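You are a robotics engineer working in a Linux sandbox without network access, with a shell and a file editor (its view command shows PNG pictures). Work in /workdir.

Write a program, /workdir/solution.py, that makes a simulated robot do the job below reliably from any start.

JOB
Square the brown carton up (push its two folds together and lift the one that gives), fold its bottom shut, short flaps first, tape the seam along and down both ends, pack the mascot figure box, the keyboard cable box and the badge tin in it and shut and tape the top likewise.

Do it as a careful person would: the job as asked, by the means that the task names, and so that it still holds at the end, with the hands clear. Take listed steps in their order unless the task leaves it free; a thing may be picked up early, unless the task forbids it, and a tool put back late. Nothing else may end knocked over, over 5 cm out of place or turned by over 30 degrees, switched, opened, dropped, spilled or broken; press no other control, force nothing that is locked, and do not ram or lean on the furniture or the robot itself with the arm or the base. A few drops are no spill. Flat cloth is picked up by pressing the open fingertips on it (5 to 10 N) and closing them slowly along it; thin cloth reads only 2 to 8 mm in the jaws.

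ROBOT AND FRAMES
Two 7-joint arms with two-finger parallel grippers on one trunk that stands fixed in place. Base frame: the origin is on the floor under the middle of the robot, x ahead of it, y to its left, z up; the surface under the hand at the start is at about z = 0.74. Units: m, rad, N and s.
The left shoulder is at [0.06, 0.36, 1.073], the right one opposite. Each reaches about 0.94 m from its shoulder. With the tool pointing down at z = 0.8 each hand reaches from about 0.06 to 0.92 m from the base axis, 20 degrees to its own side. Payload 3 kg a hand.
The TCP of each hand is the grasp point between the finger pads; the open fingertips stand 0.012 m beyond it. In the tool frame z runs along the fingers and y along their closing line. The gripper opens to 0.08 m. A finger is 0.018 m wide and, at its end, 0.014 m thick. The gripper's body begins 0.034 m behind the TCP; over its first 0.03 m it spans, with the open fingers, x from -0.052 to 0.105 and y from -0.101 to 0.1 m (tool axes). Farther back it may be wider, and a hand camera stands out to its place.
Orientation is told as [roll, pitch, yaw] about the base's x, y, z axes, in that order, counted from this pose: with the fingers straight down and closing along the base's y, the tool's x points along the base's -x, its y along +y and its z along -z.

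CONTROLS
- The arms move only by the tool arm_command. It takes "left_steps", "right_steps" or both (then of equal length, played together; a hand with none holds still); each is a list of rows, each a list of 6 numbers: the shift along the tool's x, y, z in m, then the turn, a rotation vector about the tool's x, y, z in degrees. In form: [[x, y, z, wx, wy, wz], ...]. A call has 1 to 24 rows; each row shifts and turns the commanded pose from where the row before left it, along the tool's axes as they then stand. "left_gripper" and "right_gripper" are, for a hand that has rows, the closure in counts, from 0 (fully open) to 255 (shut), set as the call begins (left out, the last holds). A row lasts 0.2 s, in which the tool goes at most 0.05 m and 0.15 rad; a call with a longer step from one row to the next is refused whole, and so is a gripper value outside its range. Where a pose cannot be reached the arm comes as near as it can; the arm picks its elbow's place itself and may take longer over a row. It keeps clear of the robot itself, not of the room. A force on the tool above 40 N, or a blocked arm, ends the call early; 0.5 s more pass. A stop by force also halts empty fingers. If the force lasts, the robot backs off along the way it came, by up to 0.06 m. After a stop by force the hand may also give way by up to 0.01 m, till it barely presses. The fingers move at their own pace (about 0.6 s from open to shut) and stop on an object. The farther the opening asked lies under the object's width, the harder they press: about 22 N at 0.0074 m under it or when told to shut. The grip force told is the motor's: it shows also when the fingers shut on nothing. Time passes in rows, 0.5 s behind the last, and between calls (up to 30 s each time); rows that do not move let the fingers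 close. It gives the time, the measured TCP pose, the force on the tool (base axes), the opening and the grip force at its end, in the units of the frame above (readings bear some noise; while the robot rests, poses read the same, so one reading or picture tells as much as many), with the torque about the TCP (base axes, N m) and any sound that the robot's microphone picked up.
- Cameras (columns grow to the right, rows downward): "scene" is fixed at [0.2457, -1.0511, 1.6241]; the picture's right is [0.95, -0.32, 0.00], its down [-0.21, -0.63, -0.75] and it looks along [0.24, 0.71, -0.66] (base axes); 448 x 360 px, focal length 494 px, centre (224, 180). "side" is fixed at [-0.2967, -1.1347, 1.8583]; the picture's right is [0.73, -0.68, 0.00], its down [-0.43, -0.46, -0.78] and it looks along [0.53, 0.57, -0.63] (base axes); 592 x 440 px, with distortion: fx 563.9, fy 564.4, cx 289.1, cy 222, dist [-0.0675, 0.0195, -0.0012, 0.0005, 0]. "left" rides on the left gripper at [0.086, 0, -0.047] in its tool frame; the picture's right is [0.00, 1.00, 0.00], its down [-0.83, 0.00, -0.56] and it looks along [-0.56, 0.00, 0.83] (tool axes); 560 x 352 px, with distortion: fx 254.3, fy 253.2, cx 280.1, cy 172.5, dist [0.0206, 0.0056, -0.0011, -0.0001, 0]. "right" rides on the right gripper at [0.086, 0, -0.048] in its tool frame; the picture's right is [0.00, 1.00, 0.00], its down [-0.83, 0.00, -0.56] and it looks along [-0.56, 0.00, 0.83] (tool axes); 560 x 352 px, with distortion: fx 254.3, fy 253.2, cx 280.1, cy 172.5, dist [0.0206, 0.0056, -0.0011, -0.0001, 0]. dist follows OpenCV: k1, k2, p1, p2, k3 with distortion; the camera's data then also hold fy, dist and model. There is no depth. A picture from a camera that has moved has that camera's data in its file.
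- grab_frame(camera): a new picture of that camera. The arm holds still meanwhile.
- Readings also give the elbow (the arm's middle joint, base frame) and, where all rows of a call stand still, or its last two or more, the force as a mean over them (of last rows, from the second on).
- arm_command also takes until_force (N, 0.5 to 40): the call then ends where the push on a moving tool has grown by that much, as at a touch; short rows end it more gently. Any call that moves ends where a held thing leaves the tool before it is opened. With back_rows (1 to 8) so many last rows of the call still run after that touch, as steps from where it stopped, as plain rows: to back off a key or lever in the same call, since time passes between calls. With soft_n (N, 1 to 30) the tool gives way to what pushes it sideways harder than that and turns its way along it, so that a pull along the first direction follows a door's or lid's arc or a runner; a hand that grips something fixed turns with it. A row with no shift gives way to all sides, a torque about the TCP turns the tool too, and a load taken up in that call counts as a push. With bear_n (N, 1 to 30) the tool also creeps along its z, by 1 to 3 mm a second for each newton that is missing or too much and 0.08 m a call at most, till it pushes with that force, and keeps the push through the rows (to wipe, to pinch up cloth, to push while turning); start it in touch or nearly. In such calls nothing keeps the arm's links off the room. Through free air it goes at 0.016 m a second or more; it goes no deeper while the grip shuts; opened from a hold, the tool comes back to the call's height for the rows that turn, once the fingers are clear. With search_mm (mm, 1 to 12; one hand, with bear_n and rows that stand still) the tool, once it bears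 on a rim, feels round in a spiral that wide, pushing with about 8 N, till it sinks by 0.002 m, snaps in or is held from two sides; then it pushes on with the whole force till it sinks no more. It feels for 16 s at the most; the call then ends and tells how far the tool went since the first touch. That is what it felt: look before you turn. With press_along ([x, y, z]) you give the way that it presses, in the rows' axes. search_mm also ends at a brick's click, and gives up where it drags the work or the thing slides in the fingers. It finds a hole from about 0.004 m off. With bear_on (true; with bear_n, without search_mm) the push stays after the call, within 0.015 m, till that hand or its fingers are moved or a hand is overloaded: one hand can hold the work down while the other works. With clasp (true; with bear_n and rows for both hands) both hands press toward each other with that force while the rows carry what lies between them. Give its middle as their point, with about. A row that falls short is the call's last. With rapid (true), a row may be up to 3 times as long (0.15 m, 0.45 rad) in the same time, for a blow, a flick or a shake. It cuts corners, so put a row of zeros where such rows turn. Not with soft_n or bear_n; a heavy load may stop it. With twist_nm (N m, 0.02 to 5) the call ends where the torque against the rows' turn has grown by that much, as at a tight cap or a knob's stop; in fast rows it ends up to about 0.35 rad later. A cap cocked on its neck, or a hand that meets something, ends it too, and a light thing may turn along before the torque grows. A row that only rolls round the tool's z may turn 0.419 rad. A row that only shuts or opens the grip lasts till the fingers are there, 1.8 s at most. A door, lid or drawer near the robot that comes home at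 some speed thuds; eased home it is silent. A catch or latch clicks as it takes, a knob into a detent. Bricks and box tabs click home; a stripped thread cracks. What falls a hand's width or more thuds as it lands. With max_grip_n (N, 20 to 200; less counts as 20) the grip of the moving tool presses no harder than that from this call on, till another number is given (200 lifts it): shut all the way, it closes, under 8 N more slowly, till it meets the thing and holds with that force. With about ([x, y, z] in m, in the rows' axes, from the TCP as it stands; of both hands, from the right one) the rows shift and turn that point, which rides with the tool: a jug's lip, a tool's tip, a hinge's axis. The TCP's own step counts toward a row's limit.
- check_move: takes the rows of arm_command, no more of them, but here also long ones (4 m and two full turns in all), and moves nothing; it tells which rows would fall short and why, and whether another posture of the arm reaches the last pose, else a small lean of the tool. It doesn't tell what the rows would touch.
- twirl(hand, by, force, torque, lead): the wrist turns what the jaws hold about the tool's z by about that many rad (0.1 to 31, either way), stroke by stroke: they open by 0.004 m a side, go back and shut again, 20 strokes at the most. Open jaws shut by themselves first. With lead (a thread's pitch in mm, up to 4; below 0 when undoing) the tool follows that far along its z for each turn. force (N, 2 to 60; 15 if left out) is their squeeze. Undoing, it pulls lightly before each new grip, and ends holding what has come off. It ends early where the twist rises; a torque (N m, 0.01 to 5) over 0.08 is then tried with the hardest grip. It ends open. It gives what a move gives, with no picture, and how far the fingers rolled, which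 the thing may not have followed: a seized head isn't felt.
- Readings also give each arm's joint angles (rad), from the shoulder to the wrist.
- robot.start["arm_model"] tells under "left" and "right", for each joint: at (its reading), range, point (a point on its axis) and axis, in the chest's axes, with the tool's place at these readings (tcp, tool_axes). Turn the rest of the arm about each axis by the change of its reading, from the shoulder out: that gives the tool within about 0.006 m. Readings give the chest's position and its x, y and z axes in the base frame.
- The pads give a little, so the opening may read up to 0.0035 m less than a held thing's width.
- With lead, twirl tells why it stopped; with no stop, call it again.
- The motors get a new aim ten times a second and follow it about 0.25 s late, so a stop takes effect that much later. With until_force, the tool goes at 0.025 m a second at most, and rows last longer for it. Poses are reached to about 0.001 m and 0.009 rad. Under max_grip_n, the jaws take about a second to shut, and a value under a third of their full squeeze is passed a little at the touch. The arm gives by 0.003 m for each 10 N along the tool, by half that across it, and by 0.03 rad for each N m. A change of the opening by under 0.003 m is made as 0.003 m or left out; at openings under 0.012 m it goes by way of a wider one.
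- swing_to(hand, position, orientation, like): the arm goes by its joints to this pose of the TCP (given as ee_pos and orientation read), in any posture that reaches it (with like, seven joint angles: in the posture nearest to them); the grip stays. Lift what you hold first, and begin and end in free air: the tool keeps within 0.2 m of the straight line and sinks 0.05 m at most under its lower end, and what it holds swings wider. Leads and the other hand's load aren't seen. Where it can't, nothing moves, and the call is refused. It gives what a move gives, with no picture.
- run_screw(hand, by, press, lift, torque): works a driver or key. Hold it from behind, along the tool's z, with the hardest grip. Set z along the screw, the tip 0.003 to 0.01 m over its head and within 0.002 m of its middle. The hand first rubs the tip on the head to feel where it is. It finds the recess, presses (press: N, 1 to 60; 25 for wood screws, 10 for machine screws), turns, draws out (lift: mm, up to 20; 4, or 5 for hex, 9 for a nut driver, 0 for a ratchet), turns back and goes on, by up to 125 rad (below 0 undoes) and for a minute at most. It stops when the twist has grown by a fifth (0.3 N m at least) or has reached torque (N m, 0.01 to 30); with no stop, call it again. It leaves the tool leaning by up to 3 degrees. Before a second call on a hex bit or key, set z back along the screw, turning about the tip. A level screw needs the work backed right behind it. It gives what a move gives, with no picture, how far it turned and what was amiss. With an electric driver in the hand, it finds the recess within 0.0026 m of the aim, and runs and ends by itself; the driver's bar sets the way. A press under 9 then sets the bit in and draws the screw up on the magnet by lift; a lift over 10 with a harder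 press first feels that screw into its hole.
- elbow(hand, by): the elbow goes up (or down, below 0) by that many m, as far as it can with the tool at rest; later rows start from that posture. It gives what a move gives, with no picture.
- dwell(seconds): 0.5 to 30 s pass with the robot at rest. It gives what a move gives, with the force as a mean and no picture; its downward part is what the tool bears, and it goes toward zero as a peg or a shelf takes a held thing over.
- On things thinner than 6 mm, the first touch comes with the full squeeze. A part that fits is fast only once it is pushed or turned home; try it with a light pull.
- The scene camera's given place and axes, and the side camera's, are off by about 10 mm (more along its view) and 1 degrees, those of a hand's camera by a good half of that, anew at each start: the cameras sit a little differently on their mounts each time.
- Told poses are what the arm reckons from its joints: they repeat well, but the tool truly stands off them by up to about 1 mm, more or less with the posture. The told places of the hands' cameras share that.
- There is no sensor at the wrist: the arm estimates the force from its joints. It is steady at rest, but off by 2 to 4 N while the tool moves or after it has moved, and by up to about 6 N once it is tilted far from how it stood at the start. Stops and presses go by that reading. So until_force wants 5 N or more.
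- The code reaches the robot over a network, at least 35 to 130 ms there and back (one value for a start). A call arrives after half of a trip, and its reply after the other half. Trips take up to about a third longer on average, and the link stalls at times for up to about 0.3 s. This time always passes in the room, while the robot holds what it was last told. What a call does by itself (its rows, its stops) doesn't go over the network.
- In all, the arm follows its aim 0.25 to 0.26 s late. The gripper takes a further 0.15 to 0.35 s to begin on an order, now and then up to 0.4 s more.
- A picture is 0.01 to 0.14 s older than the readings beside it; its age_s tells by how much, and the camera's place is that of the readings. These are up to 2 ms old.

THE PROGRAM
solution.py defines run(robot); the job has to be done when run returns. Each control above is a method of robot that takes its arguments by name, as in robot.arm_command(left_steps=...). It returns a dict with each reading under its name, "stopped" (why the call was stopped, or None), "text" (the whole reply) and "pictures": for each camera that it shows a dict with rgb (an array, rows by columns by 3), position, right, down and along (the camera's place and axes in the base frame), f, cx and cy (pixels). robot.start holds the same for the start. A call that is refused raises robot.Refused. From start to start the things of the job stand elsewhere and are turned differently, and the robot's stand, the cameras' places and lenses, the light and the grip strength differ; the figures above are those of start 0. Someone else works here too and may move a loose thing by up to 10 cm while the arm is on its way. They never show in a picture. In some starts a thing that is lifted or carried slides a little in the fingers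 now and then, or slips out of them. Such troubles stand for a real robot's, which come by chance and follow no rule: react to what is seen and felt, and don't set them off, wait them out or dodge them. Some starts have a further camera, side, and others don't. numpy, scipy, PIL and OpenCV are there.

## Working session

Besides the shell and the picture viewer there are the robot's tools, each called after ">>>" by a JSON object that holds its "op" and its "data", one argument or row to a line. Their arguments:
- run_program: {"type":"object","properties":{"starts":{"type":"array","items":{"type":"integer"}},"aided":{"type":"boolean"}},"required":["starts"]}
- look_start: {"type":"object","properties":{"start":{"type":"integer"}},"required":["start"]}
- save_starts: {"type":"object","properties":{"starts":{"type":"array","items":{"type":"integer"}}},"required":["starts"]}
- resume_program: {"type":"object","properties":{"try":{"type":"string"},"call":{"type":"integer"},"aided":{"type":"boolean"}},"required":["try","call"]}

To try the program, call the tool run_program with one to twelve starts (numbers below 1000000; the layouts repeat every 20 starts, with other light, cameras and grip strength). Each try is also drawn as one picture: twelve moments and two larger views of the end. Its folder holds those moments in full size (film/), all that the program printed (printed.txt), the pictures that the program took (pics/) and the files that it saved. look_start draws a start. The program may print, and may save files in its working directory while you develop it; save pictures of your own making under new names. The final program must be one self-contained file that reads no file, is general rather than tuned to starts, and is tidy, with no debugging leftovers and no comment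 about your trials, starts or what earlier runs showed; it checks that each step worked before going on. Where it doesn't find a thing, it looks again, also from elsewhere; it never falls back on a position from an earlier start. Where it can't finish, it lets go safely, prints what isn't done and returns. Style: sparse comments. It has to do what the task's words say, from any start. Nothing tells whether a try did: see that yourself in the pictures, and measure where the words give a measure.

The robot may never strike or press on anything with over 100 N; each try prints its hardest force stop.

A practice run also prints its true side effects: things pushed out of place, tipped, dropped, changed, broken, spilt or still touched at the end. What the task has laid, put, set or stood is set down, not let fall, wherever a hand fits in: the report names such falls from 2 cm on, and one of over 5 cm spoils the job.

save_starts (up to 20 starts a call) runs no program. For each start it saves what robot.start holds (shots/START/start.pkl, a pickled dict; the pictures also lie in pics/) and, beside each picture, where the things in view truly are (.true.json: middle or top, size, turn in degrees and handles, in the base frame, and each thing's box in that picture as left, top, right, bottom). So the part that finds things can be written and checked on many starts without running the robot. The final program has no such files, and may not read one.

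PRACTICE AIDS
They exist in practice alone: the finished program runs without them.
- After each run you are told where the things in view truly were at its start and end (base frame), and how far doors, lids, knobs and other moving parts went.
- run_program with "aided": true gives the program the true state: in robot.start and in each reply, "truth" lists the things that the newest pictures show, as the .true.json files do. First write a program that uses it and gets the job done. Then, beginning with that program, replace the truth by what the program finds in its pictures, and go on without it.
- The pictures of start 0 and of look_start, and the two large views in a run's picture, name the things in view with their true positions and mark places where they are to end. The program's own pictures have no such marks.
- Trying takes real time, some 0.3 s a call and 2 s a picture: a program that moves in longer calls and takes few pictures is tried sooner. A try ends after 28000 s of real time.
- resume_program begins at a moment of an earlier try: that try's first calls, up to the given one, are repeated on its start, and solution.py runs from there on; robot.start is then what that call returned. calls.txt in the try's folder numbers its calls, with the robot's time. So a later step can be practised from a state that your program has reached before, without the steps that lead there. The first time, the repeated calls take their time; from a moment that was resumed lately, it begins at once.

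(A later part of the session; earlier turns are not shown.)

```bash
cd /workdir && cat src/steps.py | head -520
```

```text
# ---------------------------------------------------------------- the job

SURVEY = (((0.36, 0.22, 1.20), (0.60, 0.20), 0), ((0.45, 0.12, 1.16), (0.52, 0.30), 50),
          ((0.50, 0.24, 1.20), (0.50, 0.20), 0), ((0.48, 0.40, 1.16), (0.56, 0.20), -50),
          ((0.60, 0.42, 1.18), (0.52, 0.16), -100))
PARKED = {'left': (vec(0.42, 0.25, CLEAR), down(-20)), 'right': (vec(0.46, -0.52, CLEAR), down(20))}
GUN_WRIST, PINCH_WRIST, CLASP_WRIST, RIGHT_WRIST = (1.8, 0.2, 1.1), (1.7, 0.8, 0.3), (1.5, 0.8, 1.2), (0.3, 0.6, 0.3)
# the roller's place along the seam, its height and the gun's tilt before and after a strip
HOVER = (-0.19, 0.05, -20)
# where the end walls are clasped: distance from the taped face, offset from the middle
TIPPING, RISING = (0.034, 0.042), (0.088, 0.033)
# lean when picking up, depth of the grip, sideways tilt and offset when setting down
PACKING = {'mascot figure box': (24, 0.011, -14, -0.012), 'keyboard cable box': (30, 0.008, 20, 0.017),
           'badge tin': (-18, 0.002, -4, -0.002)}


def spots(x, y, yaws, step=0.012):
    return np.array([(*p, yaw) for p in lattice(*zip(x, y), step) for yaw in yaws])


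def choose(candidates, gaps, enough, near, weight=0.03):
    """The spot with the most room, up to enough; of like ones the nearest."""
    best = np.argmax(np.minimum(gaps, enough) - weight * vec(*[Place(*c).gap(near) for c in candidates]))
    return Place(*candidates[best], room=gaps[best])


def check(condition, otherwise):
    if not condition:
        raise Trouble(otherwise)


class Job:
    def __init__(self, robot):
        self.arms = Arms(robot)
        self.mounts, self.views, self.items = {}, [], {}
        self.box = self.gun = self.gun_home = self.hold = self.tray = self.leaflet = self.edge = self.lane = None
        self.state = 'open'

    # ------------------------------------------------------------ looking

    def shoot(self, *hands):
        views = [View(h, self.arms.call('grab_frame', camera=h)['pictures'][h], self.arms.width(h)) for h in hands]
        return [view.correct(*self.mounts[view.hand]) for view in views] if self.mounts else views

    def scan(self, shift=0):
        """Pictures of the whole table from several places."""
        views = []
        for (x, y, z), (tx, ty), yaw in SURVEY:
            poses = {h: viewing(vec(x + shift, s * (y + 0.08) - 0.12, z + shift), vec(tx, s * (ty - 0.04) - 0.12, TABLE), s * yaw)
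                     for h, s in SIDE.items()}
            if views:
                self.arms.move(**poses)
            else:
                self.arms.travel(grip=dict.fromkeys(HANDS, OPEN), **poses)
            views += self.shoot(*HANDS)
        return views

    def survey(self):
        views, self.mounts = [], {}
        for shift in (0, 0.04, -0.03):
            views += self.scan(shift)
            if not self.mounts:
                errors = mount_errors(views)
                self.mounts = {h: (errors[h], table_tint([v for v in views if v.hand == h])) for h in HANDS}
                views = [view.correct(*self.mounts[view.hand]) for view in views]
            self.tray, self.leaflet = self.tray or find_tray(views), self.leaflet or find_leaflet(views)
            self.box = self.box or find_flat(views, MIDDLE, WHOLE_TABLE)
            self.gun = self.gun or find_gun(views, MIDDLE, WHOLE_TABLE)
            self.items = {n: self.items.get(n) or find_item(views, MIDDLE, WHOLE_TABLE, n, self.tray) for n in ITEMS}
            missing = [n for n, found in {'carton': self.box, 'tape gun': self.gun, **self.items}.items() if not found]
            if not missing and self.tray and self.leaflet:
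                break
            views = views[-10:]
        check(not missing, f'not seen: {", ".join(missing)}')
        self.edge, self.lane = find_table_edge(views), self.gun.y + 0.29
        note('survey', self.box, self.gun, *self.items.values(), self.tray, self.leaflet, self.edge)

    def spot(self, what, near, look, find):
        """Finds a thing from close by; where it is not, looks all over the table and then closely again."""
        for tries in range(4):
            self.views = look(near, 0.02 * tries)
            found = find(self.views, near, NEARBY)
            note('SPOT', what, found)
            if found and np.linalg.norm(found.at() - near.at()) < 0.05:
                return found
            near = found or tries and find(self.scan(0.02 * (tries - 1)), MIDDLE, WHOLE_TABLE) or near
        raise Trouble(f'the {what} is not seen')

    def moved_to(self, place, find, *hands):
        """A last look before touching a thing: its new place, if it is no longer where it was."""
        found = find(self.shoot(*hands), place, NEARBY)
        note('LATE', found, found and found.gap(place, 180))
        return found if found and found.gap(place, 180) > 0.016 else None

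    def carton_finder(self, *ways):
        return lambda *where: find_carton(*where, ways, self.state)

    def look_at_flat(self):
        def look(flat, higher):
            spot = Place(flat.x, flat.y, np.clip(flat.yaw, -115, -65))
            self.arms.rise(TABLE + 0.16)
            go = self.arms.move if self.arms.aim['left'][0][2] < CLEAR - 0.08 else self.arms.travel
            go(grip=dict.fromkeys(HANDS, OPEN), **{
                h: viewing(spot.at(-0.24 * s, 0, 0.27 + higher), spot.at(-0.07 * s), spot.yaw + 90 - 90 * s) for h, s in SIDE.items()})
            return self.shoot(*HANDS)

        self.box = self.spot('flat carton', self.box, look, find_flat)

    def look_at_box(self, *ways, aside=0):
        def look(box, back):
            spot = Place(box.x, box.y, np.interp(box.yaw, (90, TAPING_YAW), (90, 113)))
            self.arms.travel(grip=dict.fromkeys(HANDS, OPEN), **{
                h: viewing(spot.at(0.23 * s, 0.1 - back - aside, 0.42 + back), spot.at(0.04 * s, 0, 0.1), spot.yaw - 90 - 58 * s)
                for h, s in SIDE.items()})
            return self.shoot(*HANDS)

        self.box = self.spot('carton', self.box, look, self.carton_finder(*ways))

    def expect(self, place):
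        """Notes where the carton should have come to stand."""
        self.box = Place(place.x, place.y, place.yaw % 180, up=self.box.up, flaps=None)

    # ------------------------------------------------------------ finding room

    def fixed(self):
        return (gun_solids(self.gun) + ([solid(self.tray, TRAY)] if self.tray else [])
                + ([leaflet_solid(self.leaflet)] if self.leaflet else []))

    def solids(self):
        return self.fixed() + [item_solid(*item) for item in self.items.items()]

    def patch(self, yaws, x=(0.12, 0.29), step=0.012):
        """Spots between the tape gun and the things to pack."""
        return spots(self.edge + vec(*x), self.lane + vec(-0.1, 0.1), yaws, step)

    def folding_room(self, candidates):
        """The room there is to fold and pack the carton at these spots."""
        rim = RIM['top']
        shape = underside(outline(END, FACE), hand_points(
            at_walls(ORIGIN, END, rim, 25, 0.01), on_short_flaps(ORIGIN, rim, -0.03, 0.045), on_short_flaps(ORIGIN, rim, 0.022, -0.018),
            *[pinching_long_flap(ORIGIN, rim, h, a, b) for h in HANDS for a, b in ((0, 0), (0, 0.05), (35, 0), (66, 0))]))
        reaching = hand_points(*map(self.best_grasp, self.items)) * vec(1, 1, 0) + TABLE * Z if self.items else ORIGIN.at()[None]
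        x, yaw = candidates[:, 0], candidates[:, 2]
        return np.min([room(shape, candidates, self.fixed()),
                       [distance(reaching, [solid(Place(*c), (2 * END, 2 * FACE, 0.3), -0.1)]).min() for c in candidates],
                       0.02 + leeway([{'left': in_box(ORIGIN, 20, 0.017, 0.25)}, on_long_flaps(ORIGIN, RIM['bottom'], 10, 0.08)], candidates),
                       x - 0.44, x - self.edge - 0.1, 0.045 - 0.005 * np.abs(yaw - 91)], 0)

    def taping_room(self, candidates):
        """The room there is to tape the carton at these spots and to turn it right round."""
        rim = RIM[self.box.up]
        moments = [at_walls(Place(0, 0, -turn), half, rim, 0, 0.015) for turn in range(0, 91, 15) for half in (END, FACE)]
        shape = underside([ORIGIN.at() + np.hypot(END, FACE) * heading(a) for a in range(0, 360, 8)],
                          hand_points(at_walls(ORIGIN, END, rim, 25, 0.015), *moments))
        return np.min([room(shape, candidates, self.solids()), candidates[:, 0] - self.edge - 0.1, candidates[:, 0] - 0.42,
                       0.015 + leeway(moments + [{'left': on_seam(ORIGIN, rim, 0.05, 0.08)}], candidates)], 0)

    def free_spot(self, body, moments, x, near):
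        candidates = in_reach(moments, self.patch(range(77, 98, 5), x))
        spot = choose(candidates, room(underside(body, hand_points(*moments)), candidates, self.solids()), 0.018, near, 0.06)
        note('flip', spot, spot.room)
        return spot

    # ------------------------------------------------------------ squaring up

    def make_room(self):
        """Slides the flat carton until the fingers fit beside both folds."""
        body = outline(0.18, 0.126)
        shape = underside(hand_points(squeeze(ORIGIN, *SQUEEZE[0][:4], -0.005)), body)
        moments = [squeeze(ORIGIN, *key) for key in SQUEEZE]
        for tries in range(10):
            self.look_at_flat()
            flat, solids = self.box, self.solids()
            candidates = in_reach(moments, self.patch(range(-110, -69, 5), step=0.006))
            goal = choose(candidates, room(shape, candidates, solids), 0.012, flat, 0.05)
            gap = room(shape, flat.spot, solids)[0]
            note('flat', flat, gap, goal, goal.room)
            if (abs(flat.yaw + 90) < 26 and flat.x > self.edge + 0.105 and gap > min(0.004, goal.room - 0.001 * (2 + tries))
                    and (leeway(moments, flat.spot)[0] > 0 or flat.gap(goal) < 0.02)):
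                return
            turn = wrap(goal.yaw - flat.yaw)
            stops = self.patch(flat.yaw + np.clip(turn * np.linspace(0.4 * (abs(turn) > 45), 1, 5), -45, 45))
            stops = np.vstack([goal.spot[:int(abs(turn) <= 45)], stops])
            ends = [flat.spot, goal.spot] if abs(turn) < 90 else [flat.spot]
            gaps = np.min([room(body, end + k * (stops - end), solids) for end in ends for k in (0.33, 0.67, 1)], 0)
            self.slide(choose(stops, gaps, min(0.002, room(body, flat.spot, solids)[0]), goal, 0.02))
        raise Trouble('there is no room to squeeze the carton')

    def slide(self, goal):
        arms, flat = self.arms, self.box
        turn = wrap(goal.yaw - flat.yaw)
        start = Place(flat.x, flat.y, -90 - min(turn, 0))
        end = Place(goal.x, goal.y, start.yaw + turn)
        note('slide', goal)
        arms.play([on_flat(start, 0.1)], grip=dict.fromkeys(HANDS, counts(0.04)))
        if not self.moved_to(flat, find_flat, *HANDS):
            arms.play([on_flat(start, 0.012)])
            arms.play([on_flat(start, -0.003)], 0.005)
            arms.play([on_flat(start.toward(end, k), -0.003) for k in np.linspace(0, 1, 3 + int(abs(turn) / 4))], 0.012)
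            arms.play([on_flat(end, 0.008)], 0.006)
            self.box = Place(goal.x, goal.y, goal.yaw, up='flat')

    def raise_carton(self):
        """Pushes the folds together, lifts the one that gives until the walls have passed square, and stands it up."""
        arms, flat = self.arms, self.box
        moments = [upend(ORIGIN, 0.126, 90, s) for s in (0, 0.027, 0.054)]
        candidates = in_reach(moments, self.patch(range(-105, -69, 5), (0.11, 0.29)))
        stand = choose(candidates, room(underside(outline(0.1, 0.14), hand_points(*moments)), candidates, self.solids()), 0.02, flat)
        note('stand', stand, stand.room)
        keys = np.array(SQUEEZE, float)
        beside = squeeze(flat, *keys[0, :4], -0.005)
        arms.play([{h: shifted(p, 0.08 * Z) for h, p in beside.items()}], grip=dict.fromkeys(HANDS, counts(0.049)))
        if self.moved_to(flat, find_flat, *HANDS):
            return
        arms.play([{h: shifted(p, 0.025 * Z) for h, p in beside.items()}])
        arms.play([beside], 0.008)
        note('beside', *[arms.lag(h) * 1000 for h in HANDS])
        check(max(arms.lag(h)[2] for h in HANDS) < 0.003, 'a finger came down on the carton')
        arms.play([squeeze(flat, *keys[0])], 0.004)
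        keys[:2, 4] += np.clip(0.0005 * (26 - (arms.force('right') - arms.force('left')) @ flat.u / 2), 0, 0.008)
        arms.play([squeeze(flat, *keys[0])], 0.002)
        note('pressed', *[arms.lag(h) * 1000 for h in HANDS])
        check(arms.pressed_apart(flat.u) > 0.008, 'the fingers miss the folds')
        arms.play([squeeze(flat, *key) for key in ramp(keys[:2], (2, 9, 9, 9, 1)) + ramp(keys[1:3], (3.5, 4, 4, 4, 1))[1:]])
        note('lifted', *[arms.lag(h) * 1000 for h in HANDS])
        turned = flat.moved(0.03, 0, min(-92 - flat.yaw, 0)).moved(-0.03)
        arms.play([squeeze(flat.toward(turned, np.clip((key[1] - 25) / 25 + (key[0] > 128), 0, 1)), *key)
                   for key in ramp(keys[2:], (4.5, 4, 4, 4, 1))[1:]])
        note('diamond', *[arms.lag(h) * 1000 for h in HANDS])
        check(arms.pressed_apart(turned.u) > 0.0015, 'the carton has not opened')
        start = turned.moved(*(sum(p for p, _ in squeeze(ORIGIN, *SQUEEZE[-1]).values())[:2] / 2))
        arms.play([upend(start, z, 0) for z in (0.16, 0.175, 0.195)]
                  + [upend(start.toward(stand, k), 0.21, 90 * k) for k in np.linspace(0, 1, 16)]
                  + [upend(stand, z, 90) for z in (0.18, 0.15, 0.135, 0.13, 0.126)])
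        note('stood', *[arms.lag(h) * 1000 for h in HANDS])
        arms.play([upend(stand, 0.126, 90, s) for s in (0.002, 0.005, 0.012, 0.02, 0.03, 0.04, 0.048, 0.056)])
        arms.play([upend(stand, z, 90, s) for z, s in ((0.14, 0.064), (0.18, 0.08), (0.34, 0.09))])
        self.box.up = 'bottom'
        self.expect(stand.moved(turn=141))

    def square_up(self):
        for _ in range(4):
            if self.box.up == 'flat':
                self.make_room()
                self.raise_carton()
            if self.box.up != 'flat':
                self.look_at_box('bottom', 'flat')
            if self.box.up == 'bottom':
                return
        raise Trouble('the carton stays flat')

    # ------------------------------------------------------------ moving the standing carton

    def carry(self, goal):
        """Takes the open carton by its near flap."""
        arms, box, rim = self.arms, self.box, RIM[self.box.up]
        lift = 0.008 if box.up == 'bottom' or len(self.items) == len(ITEMS) else 0
        arms.travel(right=PARKED['right'], left=over_near_flap(box, rim, 0.06), grip={'left': counts(0.05)})
        arms.move(0.02, left=over_near_flap(box, rim))
        arms.grip(left=SHUT)
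        note('pinch', arms.width('left'))
        if arms.holds('left', BOARD):
            arms.move(0.02, left=[over_near_flap(box.toward(goal, k), rim, lift) for k in np.linspace(0, 1, 6)])
            arms.move(0.004, left=over_near_flap(goal, rim))
            self.expect(goal)
        arms.grip(left=counts(0.04))
        arms.move(left=shifted(arms.aim['left'], 0.06 * Z))

    def bring_home(self, slack=0):
        """Carries the open carton to where there is room to work on it, unless it has that."""
        candidates = spots((0.45, 0.58), self.lane + vec(-0.1, 0.1), (88, 91, 94))
        home = choose(candidates, self.folding_room(candidates), 0.035, Place(0.51, -0.16, 91))
        for tries in range(5):
            note('home', home, home.room, self.folding_room(self.box.spot)[0])
            if self.folding_room(self.box.spot)[0] > min(0.015, home.room - 0.006) - slack - 0.003 * tries:
                return
            self.carry(home)
            self.look_at_box(self.box.up)
        raise Trouble('the carton cannot be moved into reach')

    def shove(self, goal, turn):
        """Slides the carton between the open fingers of both hands, turning it by about a right angle at most."""
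        arms, box = self.arms, self.box
        quarters = round((80 - box.yaw - turn / 2) / 90)
        start, half = box.moved(turn=90 * quarters), FACE if quarters % 2 else END
        stop = Place(goal.x, goal.y, start.yaw + turn)

        def hands(place, *offsets):
            return at_walls(place, half, RIM[box.up], max(25 * (min(box.flaps[2:]) < 75), (place.yaw - 55) / 6), *offsets)

        arms.travel(**hands(start, END - half + 0.04, 0.1), grip=dict.fromkeys(HANDS, counts(0.06)))
        arms.play([hands(start, 0.02, 0.05), hands(start, 0.015)], 0.02)
        arms.play([hands(start, -0.004)], 0.005)
        arms.play([hands(start.toward(stop, k), -0.004) for k in np.linspace(0, 1, 3 + int(abs(turn) / 4))[1:]], 0.014)
        note('turned', *[arms.lag(h) * 1000 for h in HANDS])
        self.expect(Place(goal.x, goal.y, box.yaw + turn))
        arms.play([hands(stop, 0.008)], 0.005)
        arms.play([hands(stop, 0.012, 0.05)] + [hands(stop.moved(turn=k * max(75 - stop.yaw, 0)), END - half + 0.04, 0.11)
                                                for k in (0, 0.33, 0.67, 1)])

    def turn(self, angle, goal, fits):
        """Shoves the carton until it has turned by the angle and stands at the goal, or where it fits as well."""
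        for tries in range(7):
            if abs(angle) < 4 + tries and fits(0.002 * tries):
                return
            before, step = self.box, angle if abs(angle) < 98 else 90 * np.sign(angle)
            self.shove(goal, step)
            self.look_at_box(before.up)
            angle -= step + wrap(self.box.yaw - before.yaw - step, 180)
        raise Trouble('the carton does not turn')

    def turn_for_taping(self, more=0):
        candidates = spots((0.44, 0.58), self.lane + vec(-0.06, 0.14), (TAPING_YAW,))
        goal = choose(candidates, self.taping_room(candidates), 0.03, self.box)
        note('taping', goal, goal.room, self.taping_room(self.box.spot)[0])
        self.turn(wrap(TAPING_YAW - self.box.yaw, 180) + more, goal,
                  lambda slack: self.taping_room(self.box.spot)[0] > min(0.015, goal.room - 0.008) - slack)

    # ------------------------------------------------------------ folding

    def fold_short_flaps(self):
        arms, box, rim = self.arms, self.box, RIM[self.box.up]
        arms.travel(**on_short_flaps(box, rim, -0.035, 0.13), grip=dict.fromkeys(HANDS, OPEN))
        arms.play([on_short_flaps(box, rim, -0.03, 0.045)])
        arms.play([on_short_flaps(box, rim, 0.022, 0.045), on_short_flaps(box, rim, 0.022, 0.002)], 0.008)
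        arms.play([on_short_flaps(box, rim, 0.022, -0.016)], 0.005)
        note('shorts', *[arms.lag(h) * 1000 for h in HANDS])
        arms.play([on_short_flaps(box, rim, 0.022, 0.06)], 0.015)
        arms.play([on_short_flaps(box, rim, 0, 0.12)])
        self.state = 'shorts'

    def fold_long_flaps(self):
        """Bends the far flap over the short ones while they are held down, then the near one."""
        arms, box, rim = self.arms, self.box, RIM[self.box.up]
        near, far = (angle * (angle > 12) for angle in box.flaps[2:])

        def pinch(hand, angle, back=0):
            return pinching_long_flap(box, rim, hand, angle, back)

        arms.travel(PINCH_WRIST, {'left': counts(0.04)}, left=pinch('left', far, 0.05))
        arms.travel(grip={'right': OPEN}, right=across_short_flaps(box, rim, 0.05))
        arms.move(0.012, left=pinch('left', far), right=across_short_flaps(box, rim, -0.004))
        arms.grip(left=SHUT)
        note('far pinched', arms.width('left'), arms.lag('right') * 1000)
        check(arms.holds('left', BOARD), 'the far flap is not in the fingers')
        arms.move(left=[pinch('left', a) for a in np.linspace(far, 36, 13)[1:]])
        arms.move(right=[across_short_flaps(box, rim, 0.12), shifted(across_short_flaps(box, rim, 0.18), -0.1 * box.u)])
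        arms.travel(RIGHT_WRIST, {'right': counts(0.04)}, right=pinch('right', near, 0.05))
        arms.move(0.012, left=[pinch('left', a) for a in range(42, 67, 6)],
                  right=[pinch('right', near, b) for b in np.linspace(0.04, 0, 5)])
        arms.grip(right=SHUT)
        note('near pinched', arms.width('right'))
        check(arms.holds('right', BOARD), 'the near flap is not in the fingers')
        arms.move(right=[pinch('right', a) for a in (*range(3, 30, 3), *range(30, 67, 6)) if a > min(near, 60)])
        arms.play([{h: pinch(h, a) for h in HANDS} for a in range(60, 35, -6)])
        arms.grip(**dict.fromkeys(HANDS, counts(0.035)))
        arms.play([{h: pinch(h, 36, 0.05) for h in HANDS}], 0.02)

    def crease(self):
        """Presses both long flaps flat, so that they spring back only half way."""
        arms, box, rim = self.arms, self.box, RIM[self.box.up]
        arms.travel(**on_long_flaps(box, rim, 10), grip=dict.fromkeys(HANDS, SHUT))
        arms.play([on_long_flaps(box, rim, a) for a in range(15, 96, 5)])
        note('creased', *[arms.lag(h) * 1000 for h in HANDS])
        arms.play([on_long_flaps(box, rim, a) for a in range(85, 24, -15)] + [on_long_flaps(box, rim, 25, 0.08)])
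        self.state = 'ajar'

    def fold(self, end):
        for _ in range(7):
            self.look_at_box(end)
            if max(self.box.flaps[2:]) < 12:
                self.bring_home(0.012 * (min(self.box.flaps[:2]) > 40))
            shorts, longs = self.box.flaps[:2], self.box.flaps[2:]
            if min(longs) > 34:
                return
            if max(longs) < 12 and min(shorts) < 40:
                self.fold_short_flaps()
                continue
            if min(longs) < 12:
                self.fold_long_flaps()
            self.crease()
        raise Trouble('the flaps do not stay folded')

    # ------------------------------------------------------------ taping

    def with_gun(self, *poses):
        return [compose(pose, self.hold) for pose in poses]

    def look_at_gun(self):
        def look(gun, higher):
            arms, pose = self.arms, compose(gun_lying(gun, 0.16 + higher), on_handle(GUN_LEAN))
            if angle_between(pose, arms.aim['right']) > 0.5:
                arms.travel(right=PARKED['right'])
                arms.swing('right', pose, GUN_WRIST)
            arms.move(right=pose, grip={'right': counts(0.042)})
            return self.shoot('right')

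        self.gun = self.spot('tape gun', self.gun, look, find_gun)

    def measure_hold(self, sag=0):
        """Tells whether the tape gun is still in the fingers much as it was taken."""
        found = self.arms.holds('right', HANDLE_WIDTH) and find_hold(self.shoot('right')[0], self.arms.pose('right'))
        if found:
            self.hold = on_handle(*found, sag)
        note('HOLD', sag, found)
        return found and abs(found[0] - GUN_LEAN) < 14 and np.linalg.norm(found[1]) < 0.009

    def take_gun(self):
        arms = self.arms
        for _ in range(4):
            self.look_at_gun()
            self.hold = on_handle(GUN_LEAN)
            arms.move(right=self.with_gun(gun_lying(self.gun, 0.04)))
            if arms.move(0.008, right=self.with_gun(gun_lying(self.gun)), until_force=12, must=False):
                arms.grip(right=SHUT)
                if self.measure_hold():
                    self.gun_home = self.gun_home or self.gun
                    arms.move(0.02, right=self.with_gun(gun_lying(self.gun, 0.06)))
                    return
                arms.grip(right=counts(0.042))
            arms.move(right=shifted(arms.aim['right'], 0.1 * Z))
        raise Trouble('the tape gun cannot be picked up')

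    def gun_path(self):
        """Hand poses from above the gun's place to where it hangs beside the carton's right end."""
        (start, R), (goal, goal_R) = self.with_gun(gun_lying(self.gun_home, 0.06), rolling(self.box, *HOVER))
        turn = Rotation.from_matrix(goal_R @ R.T).as_rotvec()
        turn -= 2 * np.pi * unit(turn) * (turn @ R[:, 2] > 0)
        return [(start + k * (goal - start) + 4 * k * (1 - k) * vec(0, -0.06, 0.04), Rotation.from_rotvec(k * turn).as_matrix() @ R)
                for k in np.linspace(0, 1, 25)]

    def return_gun(self):
        arms, home = self.arms, self.gun_home
        for _ in range(3):
            path = self.gun_path()
            arms.move(0.03, right=path[np.argmin([angle_between(pose, arms.aim['right']) for pose in path])::-1])
            if arms.holds('right', HANDLE_WIDTH):
                self.measure_hold()
                arms.move(0.02, right=self.with_gun(gun_lying(home, 0.06), gun_lying(home, 0.018)), until_force=12, must=False)
                arms.move(0.004, right=self.with_gun(gun_lying(home, -0.008)), until_force=8, must=False)
                note('laid', (arms.pose('right')[0] - home.at()) * 1000)
            arms.grip(right=counts(0.042))
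            arms.move(right=shifted(arms.aim['right'], 0.1 * Z))
            self.gun = home
            self.look_at_gun()
            if self.gun.gap(home) < 0.03:
                return arms.swing('right', PARKED['right'])
            self.take_gun()
        raise Trouble('the tape gun is not back in its place')

    def hold_seam(self):
        arms, box, rim = self.arms, self.box, RIM[self.box.up]
        arms.travel(left=on_seam(box, rim, 0.05, 0.065), grip={'left': OPEN})
        for height, opening in ((0.028, 0.08), (0.014, 0.06), (-0.008, 0.045)):
            arms.move(0.006, left=on_seam(box, rim, 0.05, height), grip={'left': counts(opening)})
        note('held', arms.lag('left') * 1000)
        check(0.004 < arms.lag('left')[2] < 0.012, 'the long flaps do not lie flat')

    def lay_strip(self, deeper):
        """Tapes from half way down the right end wall to beyond the middle of the seam."""
        arms, box, rim = self.arms, self.box, RIM[self.box.up]
        keys = [HOVER]

        def roll(step, *more):
            path = ramp([keys[-1], *more], (0.05, 0.05, 5))[1:]
            arms.move(step, right=self.with_gun(*[rolling(box, along, height - deeper, tilt) for along, height, tilt in path]))
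            keys.extend(more)
            note('roll', vec(*more[-1]) * (1000, 1000, 1), arms.heard, arms.lag('right') * 1000)
            check(arms.holds('right', HANDLE_WIDTH), 'the tape gun has slipped out')

        try:
            for wall in (-0.114, -0.1115, -0.109):
                roll(0.03, (-0.137, -0.048, -48))
                arms.heard = ''
                roll(0.005, (wall, -0.048, -48), (wall, -0.03, -48))
                if 'rip' in arms.heard:
                    break
                roll(0.01, (-0.137, -0.03, -48))
            else:
                raise Trouble('the tape does not take')
            roll(0.008, (wall, -0.006, -48))
            roll(0.004, (wall, 0.001, -42), (-0.111, 0.0045, -30), (-0.106, 0.0045, -22))
            roll(0.006, (-0.09, 0.0035, -18), (-0.05, 0.0035, -18))
            arms.move(0.012, left=[on_seam(box, rim, s, h) for s, h in ((0.05, 0.008), (0.092, 0.008), (0.092, -0.005))])
            roll(0.01, (0.03, 0.0035, -18))
        finally:
            arms.heard = ''
            arms.move(0.02, right=shifted(arms.aim['right'], 0.03 * Z - 0.02 * box.u))
            arms.move(0.03, right=self.with_gun(rolling(box, keys[-1][0] - 0.02, 0.06, -20), rolling(box, *HOVER)))
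        note('parted', arms.heard)

    def tape_right_end(self, deeper):
        arms = self.arms
        self.take_gun()
        try:
            arms.move(0.03, right=self.gun_path())
            if self.measure_hold(2) and not self.moved_to(self.box, self.carton_finder(self.box.up), 'left'):
                self.hold_seam()
                if self.measure_hold(2):
                    self.lay_strip(deeper)
                    self.state = 'shut'
        finally:
            if arms.aim['left'][0][2] < CLEAR:
                arms.move(left=[shifted(arms.aim['left'], 0.035 * Z), shifted(arms.aim['left'], 0.13 * Z + 0.05 * self.box.u)])
            self.return_gun()

    def right_end_taped(self, looks):
        views = self.views
        for aside in (0.07, -0.05)[:looks - 1]:
            if not shows_tape(views, self.box):
                self.look_at_box(self.box.up, aside=aside)
                views = views + self.views
        return shows_tape(views, self.box) and min(self.box.flaps[2:]) > 78

    def tape(self, end):
        """Lays a strip from each end, turning the carton round in between; the two overlap in the middle."""
        self.look_at_box(end)
        for half_turn in (0, -180):
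```

```bash
cd /workdir && sed -n 520,710p src/steps.py; cat src/dev.py
```

```text
        for half_turn in (0, -180):
            self.turn_for_taping(half_turn)
            strips = 0
            while not self.right_end_taped(2 if strips else 1):
                check(strips < 3, 'the tape does not cover the seam')
                self.turn_for_taping()
                self.tape_right_end(0.001 * strips)
                self.look_at_box(end)
                strips += 1

    # ------------------------------------------------------------ turning over

    def quarter_turn(self, start, goal, corners, rolls):
        """Turns the carton about the line between its clasped end walls; corners are (v, z) from that line."""
        arms = self.arms

        def height(turn):
            return max(-v * sin(turn) - z * cos(turn) for v, z in corners)

        def hands(k, lift, left_gap=-0.005, right_gap=None):
            return clasp(start.toward(goal, k), height(90 * k) + lift, rolls[0] + k * (rolls[1] - rolls[0]),
                         left_gap, left_gap if right_gap is None else right_gap)

        if arms.aim['left'][0][2] > CLEAR - 0.05:
            arms.travel(CLASP_WRIST, left=hands(0, 0.12, 0.03)['left'])
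            arms.travel(RIGHT_WRIST, right=hands(0, 0.12, 0.03)['right'])
        arms.play([hands(0, 0.1, 0.03), hands(0, 0.04, 0.018)], grip={'left': counts(0.05), 'right': SHUT})
        arms.play([hands(0, 0, 0.012)], 0.015)
        arms.play([hands(0, 0, 0.004, 0.012), hands(0, 0, -0.004, 0.012), hands(0, 0, -0.009, -0.001)], 0.004)
        start = start.moved(-0.004)
        note('clasp', *[arms.lag(h) * 1000 for h in HANDS])
        check(arms.pressed_apart(start.u) > 0.004, 'the carton is not between the hands')
        arms.play([hands(0, 0.006), hands(0, 0.014)] + [hands(k, 0.014 + 0.02 * sin(180 * k)) for k in np.linspace(0.05, 1, 20)], 0.03)
        note('turned', *[arms.lag(h) * 1000 for h in HANDS])
        arms.play([hands(1, 0), hands(1, 0, 0.004)], 0.004)
        arms.play([hands(1, 0.003, 0.012), hands(1, 0.05, 0.018), hands(1, 0.12, 0.03)])

    def turn_over(self):
        """Tips the carton onto its near wall, then onto its taped bottom."""
        tall = RIM['bottom'] + 0.007
        for _ in range(4):
            self.look_at_box(*sorted(('bottom', 'side', 'top'), key=lambda up: up != self.box.up))
            if self.box.up == 'top':
                return
            upright = self.free_spot(outline(END, FACE), [clasp(ORIGIN.moved(0, -RISING[1]), RISING[0], 0, 0.012, 0.012)],
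                                     (0.11, 0.33), Place(0.48, self.box.y, 91))
            side = self.box
            if self.box.up == 'bottom':
                self.turn(90 - self.box.yaw, self.box, lambda slack: True)
                side = self.free_spot(outline(END, tall / 2) + tall / 2 * Y,
                                      [clasp(ORIGIN.moved(0, TIPPING[0]), FACE + TIPPING[1], 45, 0.012, 0.012),
                                       clasp(ORIGIN.moved(0, RISING[0]), FACE + RISING[1], -90, 0.012, 0.012)],
                                      (0.17, 0.38), upright.moved(0, -0.06))
                self.quarter_turn(self.box.moved(0, TIPPING[1]), side.moved(0, TIPPING[0]),
                                  [(v - TIPPING[1], TIPPING[0] - z) for v in (-FACE, FACE) for z in (0, tall)], (-45, 45))
                self.box = Place(side.x, side.y, side.yaw, up='side')
            self.quarter_turn(side.moved(0, RISING[0]), upright.moved(0, -RISING[1]),
                              [(v - RISING[0], z - RISING[1]) for v in (0, tall) for z in (-FACE, FACE)], (-90, 0))
            self.box, self.state = Place(upright.x, upright.y, upright.yaw, up='top'), 'open'
        raise Trouble('the carton does not stand on its bottom')

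    # ------------------------------------------------------------ packing

    def grasp_heading(self, name, item):
        return np.interp(item.x, (0.55, 0.7), (130, 10)) if 'tin' in name else 55 + wrap(item.yaw - 55, 180)

    def best_grasp(self, name):
        return on_item(self.items[name], *PACKING[name][:2], self.grasp_heading(name, self.items[name]))

    def above_grasp(self, name):
        p, R = self.best_grasp(name)
        return vec(np.clip(p[0], 0.42, 0.72), p[1], TABLE + 0.27), R

    def pick(self, name):
        arms = self.arms

        def look(item, higher):
            self.arms.travel(grip={'left': counts(0.072)}, left=(
                vec(np.clip(item.x, 0.42, 0.72), item.y, TABLE + 0.27 + 2 * higher), lean(heading(self.grasp_heading(name, item)), -15)))
            return self.shoot('left')

        def find(*where):
            return find_item(*where, name, self.tray)

        for _ in range(5):
            self.items[name] = item = self.spot(name, self.items[name], look, find)
            p, R = self.best_grasp(name)
            arms.move(left=[self.above_grasp(name), (p + 0.09 * Z, R)])
            if self.moved_to(item, find, 'left'):
                continue
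            arms.move(left=(p + 0.035 * Z, R))
            if arms.move(0.008, left=(p, R), until_force=12, must=False):
                arms.grip(left=SHUT)
                if abs(arms.width('left') - item.size[1]) < 0.005:
                    arms.move(0.03, left=[(p + 0.06 * Z, R), self.above_grasp(name)])
                    note('picked', name, arms.width('left'))
                    if arms.holds('left', item.size[1]):
                        return
                arms.grip(left=counts(0.072))
        raise Trouble(f'the {name} cannot be picked up')

    def put_in(self, name):
        """Lowers what the left hand holds into the carton until it touches; puts it back if it does not go in."""
        arms, key = self.arms, PACKING[name][2:]
        for _ in range(3):
            self.box = self.moved_to(self.box, self.carton_finder('top'), 'right') or self.box
            if arms.aim['left'][0][1] > self.box.y + 0.1:
                arms.move(left=(arms.aim['left'][0], down(-60)))
            arms.move(left=[in_box(self.box, *key, 0.27), in_box(self.box, *key, 0.23)])
            if not arms.holds('left', self.items[name].size[1]):
                return True
            arms.move(0.005, left=in_box(self.box, *key, 0.07), until_force=7, must=False)
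            note('placed', name, (arms.pose('left')[0] - self.box.at()) * 1000)
            if arms.pose('left')[0][2] < TABLE + 0.115:
                arms.grip(left=counts(0.068))
                return arms.move(0.025, left=in_box(self.box, *key, 0.26))
            arms.move(0.025, left=in_box(self.box, *key, 0.27))
        p, R = self.best_grasp(name)
        arms.move(left=[(self.above_grasp(name)[0], down(-60)), self.above_grasp(name), (p + 0.06 * Z, R), (p + 0.03 * Z, R)])
        arms.move(0.005, left=(p - 0.01 * Z, R), until_force=7, must=False)
        arms.grip(left=counts(0.072))
        return False

    def lies_inside(self, name):
        for u, v in ((0.07, -0.08), (0.02, -0.1), (0.03, 0.02)):
            self.arms.move(grip={'left': OPEN}, left=(self.box.at(u, v, 0.27), frame(-Z, y=self.box.u)), must=False)
            if shows_inside(self.shoot('left')[0], self.box, ITEM_COLOURS[name]):
                return True
        return False

    def pack(self, name):
        for _ in range(4):
            self.look_at_box('top')
            self.bring_home(0.012 * (len(self.items) < len(ITEMS)))
            self.arms.travel(right=viewing(self.box.at(-0.24, 0.17, 0.43), self.box.at(-0.05, 0, 0.12), 15))
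            self.pick(name)
            if self.put_in(name) and self.lies_inside(name):
                del self.items[name]
                return
        raise Trouble(f'the {name} is not in the carton')

    # ------------------------------------------------------------ the whole

    def let_go(self):
        """Sets down what a hand may carry, opens the fingers and takes the hands up."""
        arms = self.arms
        for h in HANDS:
            if arms.width(h) > 0.01 and arms.now[h + '_grasp_force'] > 10:
                arms.move(0.005, **{h: (vec(*arms.aim[h][0][:2], TABLE + 0.02), arms.aim[h][1])}, until_force=8, must=False)
            arms.move(grip={h: counts(min(max(arms.width(h) + 0.02, 0.04), 0.08))}, **{h: [arms.aim[h]] * 2}, must=False)
        low = [h for h in HANDS if arms.aim[h][0][2] < CLEAR]
        if low:
            arms.move(0.01, must=False, **{h: shifted(arms.aim[h], 0.01 * Z - 0.03 * arms.aim[h][1][:, 2]) for h in low})
            arms.move(must=False, **{h: (vec(*arms.aim[h][0][:2], CLEAR), arms.aim[h][1]) for h in low})

    def steps(self):
        return [('find the things', self.survey), ('square the carton up', self.square_up),
                ('fold the bottom shut', partial(self.fold, 'bottom')), ('tape the bottom', partial(self.tape, 'bottom')),
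                ('turn the carton over', self.turn_over), *[(f'pack the {name}', partial(self.pack, name)) for name in ITEMS],
                ('fold the top shut', partial(self.fold, 'top')), ('tape the top', partial(self.tape, 'top')),
                ('take the hands away', partial(self.arms.travel, **PARKED))]

    def attempt(self, name, step):
        for _ in range(3):
            try:
                step()
                return True
            except Trouble as trouble:
                print(f'Could not {name}: {trouble}')
                note('TROUBLE', trouble)
                self.let_go()
        return False


def run(robot):
    job = Job(robot)
    steps = job.steps()
    for k, (name, step) in enumerate(steps):
        if not job.attempt(name, step):
            print('Not done:', '; '.join(name for name, _ in steps[k:]))
            return
    print('Done')


# ================================================================ DEV ONLY
import json, pickle, base64, traceback
np.set_printoptions(precision=3, suppress=True, linewidth=170)
TRUTH, JOB = {}, []
_log, _rows, _notes, _looks = (open(f, 'w') for f in ('truth.jsonl', 'rows.jsonl', 'notes.txt', 'looks.jsonl'))
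def _take(o, name='', n=0, w=0):
    tr = o.get('truth')
    if isinstance(tr, dict): tr = tr.get('things', tr)
    for t in tr or []: TRUTH[t['name']] = dict(t, k=n)
    if name == 'grab_frame': _log.write(json.dumps({'k': n, 'things': tr, 'w': w}) + '\n'); _log.flush()
_call = Arms.call
def _dev_call(self, name, **args):
    q0 = {h: list(self.now[h + '_joint angles']) for h in HANDS}; t0 = self.now['t']
    self.n = getattr(self, 'n', 0) + 1
    o = _call(self, name, **args); _take(o, name, self.n, self.width(args['camera']) if 'camera' in args else 0)
    if name in ('arm_command', 'swing_to'):
        _rows.write(json.dumps([self.n, name, args, q0, {h: list(o[h + '_joint angles']) for h in HANDS}, o['t'] - t0, [str(v) for k, v in o.items() if 'reach' in k]]) + '\n'); _rows.flush()
        if any('reach' in k for k in o) or o['stopped'] and 'until_force' not in args: note('STOP', o['stopped'], [k + str(v) for k, v in o.items() if 'reach' in k])
        if any(k in str(o.get('heard', '')) for k in ('thud', 'crack')): note('HEARD', o['heard'])
    return o
Arms.call = _dev_call
def cart():
    s = ' '.join(f"{n[13:].replace(' flap','').replace(' bottom','B').replace(' top','T').replace(' wall','W')}={t['now']:.0f}" for n, t in sorted(TRUTH.items()) if 'now' in t and n.startswith('brown'))
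    c = TRUTH.get('brown carton', {})
    return f"C{c.get('centre')} {c.get('yaw')} {c.get('tilt')} {s}" if c else ''
def note(tag, *a):
    A = JOB[0].arms
    f = lambda x: f'({x.x:.3f},{x.y:.3f},{x.yaw:.0f})' if isinstance(x, Place) else f'{x:.3f}' if isinstance(x, (float, np.floating)) else str(x.round(1)) if isinstance(x, np.ndarray) else str(x)
    if tag in ('SPOT', 'LATE') and TRUTH: a = a + (true_error(a[0] if tag == 'SPOT' else None, a[tag == 'SPOT']),)
    if tag == 'HOLD' and TRUTH: a = (a[0], a[1] and np.r_[a[1][0], a[1][1] * 1000], 'true', true_hold(A))
    s = f"{getattr(A, 'n', 0)} {tag} " + ' '.join(map(f, a))
    _notes.write(f"{s} | t={A.now['t']:.0f} F{A.force('left').round()}{A.force('right').round()} {cart()} q" + ' '.join(str(vec(*A.now[h + '_joint angles']).round(1)) for h in HANDS) + '\n'); _notes.flush()
def true_box(up):
    c = TRUTH['brown carton']; a = heading(c['yaw']); n = np.cross(Z, a) * (1 if up == 'bottom' else -1)
    w = [TRUTH.get(f'brown carton {k} wall') for k in ('left', 'right', 'back')]
    al = max((x for x in w[:2] if x), key=lambda x: x['k'])['now']
    return Place(*(vec(*c['centre']) + 0.0767 * sin(al) * n + 0.075 * cos(al) * a)[:2], c['yaw'])
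def true_error(what, p):
    try:
        up = getattr(p, 'up', None)
        if up in RIM: t = true_box(up)
        elif up == 'flat':
            t = max((TRUTH.get(n, {'k': -1}) for n in ('brown carton inside', 'brown carton')), key=lambda t: t['k'])
            t = Place(*t['top'][:2], t['yaw']).moved(.075, .045) if 'top' in t else Place(*t['centre'][:2], t['yaw']).moved(.075)
        else:
            t = min((TRUTH[n] for n in ('red tape gun', *ITEMS) if n in TRUTH), key=lambda t: np.hypot(t['centre'][0] - p.x, t['centre'][1] - p.y))
            t = Place(*t['centre'][:2], t['yaw'])
        d = p.at() - t.at()
        return f'err {d @ p.u * 1000:.0f},{d @ p.v * 1000:.0f},{wrap(p.yaw - t.yaw, 180):.1f}'
    except Exception as e: return '?'
def true_hold(A):
    t = TRUTH['red tape gun']; p, R = A.pose('right'); H, R0 = on_handle(GUN_LEAN)
    c = R0 @ R.T @ (vec(*t['centre']) - p); want = vec(0, 0, .029) - H
    Q = Rotation.from_rotvec(np.cross(unit(want), unit(c))).as_rotvec(degrees=True)
    return vec(GUN_LEAN + Q[1], Q[2], (np.linalg.norm(want) - np.linalg.norm(c)) * 1000)
_spot, _moved = Job.spot, Job.moved_to
def _dump(kind, near, found, n0):
    P = lambda p: p and {k: np.asarray(v).tolist() for k, v in p.__dict__.items() if k not in ('u', 'v', 'spot')}
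    _looks.write(json.dumps([kind, n0, JOB[0].arms.n, P(near), P(found)]) + '\n'); _looks.flush(); return found
def spot(self, what, near, *a): n0 = self.arms.n; return _dump(what, near, _spot(self, what, near, *a), n0)
def moved_to(self, near, *a): n0 = self.arms.n; return _dump('late', near, _moved(self, near, *a), n0)
Job.spot, Job.moved_to = spot, moved_to
def freeze(x):
    if isinstance(x, Place): return ('PLACE', dict(x.__dict__))
    if isinstance(x, dict): return {k: freeze(v) for k, v in x.items() if k not in ('arms', 'views')}
    return type(x)(map(freeze, x)) if type(x) in (list, tuple) else x
def thaw(x):
    if type(x) is tuple and len(x) == 2 and isinstance(x[0], str) and x[0] == 'PLACE':
        p = Place(0, 0, 0); p.__dict__.update(x[1]); return p
    if isinstance(x, dict): return {k: thaw(v) for k, v in x.items()}
    return type(x)(map(thaw, x)) if type(x) in (list, tuple) else x
NAMES = 'survey square foldB tapeB flip masc keyb badg foldT tapeT park'.split()
def run(robot):
    J = Job(robot); JOB.append(J); A = J.arms; first, last = 0, len(NAMES)
    if 'RESUME' in globals():
        name, A.n, A.aim, job, truth = thaw(pickle.loads(base64.b64decode(RESUME)))
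        J.__dict__.update(job); TRUTH.update(truth); first = NAMES.index(name)
    else: _take(robot.start); A.n = 0
    if globals().get('UNTIL'): last = NAMES.index(UNTIL) + 1
    for tag, (name, step) in list(zip(NAMES, J.steps()))[first:last]:
        pickle.dump(freeze((tag, A.n, A.aim, J.__dict__, TRUTH)), open(f'state_{tag}.pkl', 'wb')); note('====', tag)
        if not J.attempt(name, step): return print('NOT DONE', tag)
    print('Done')
```

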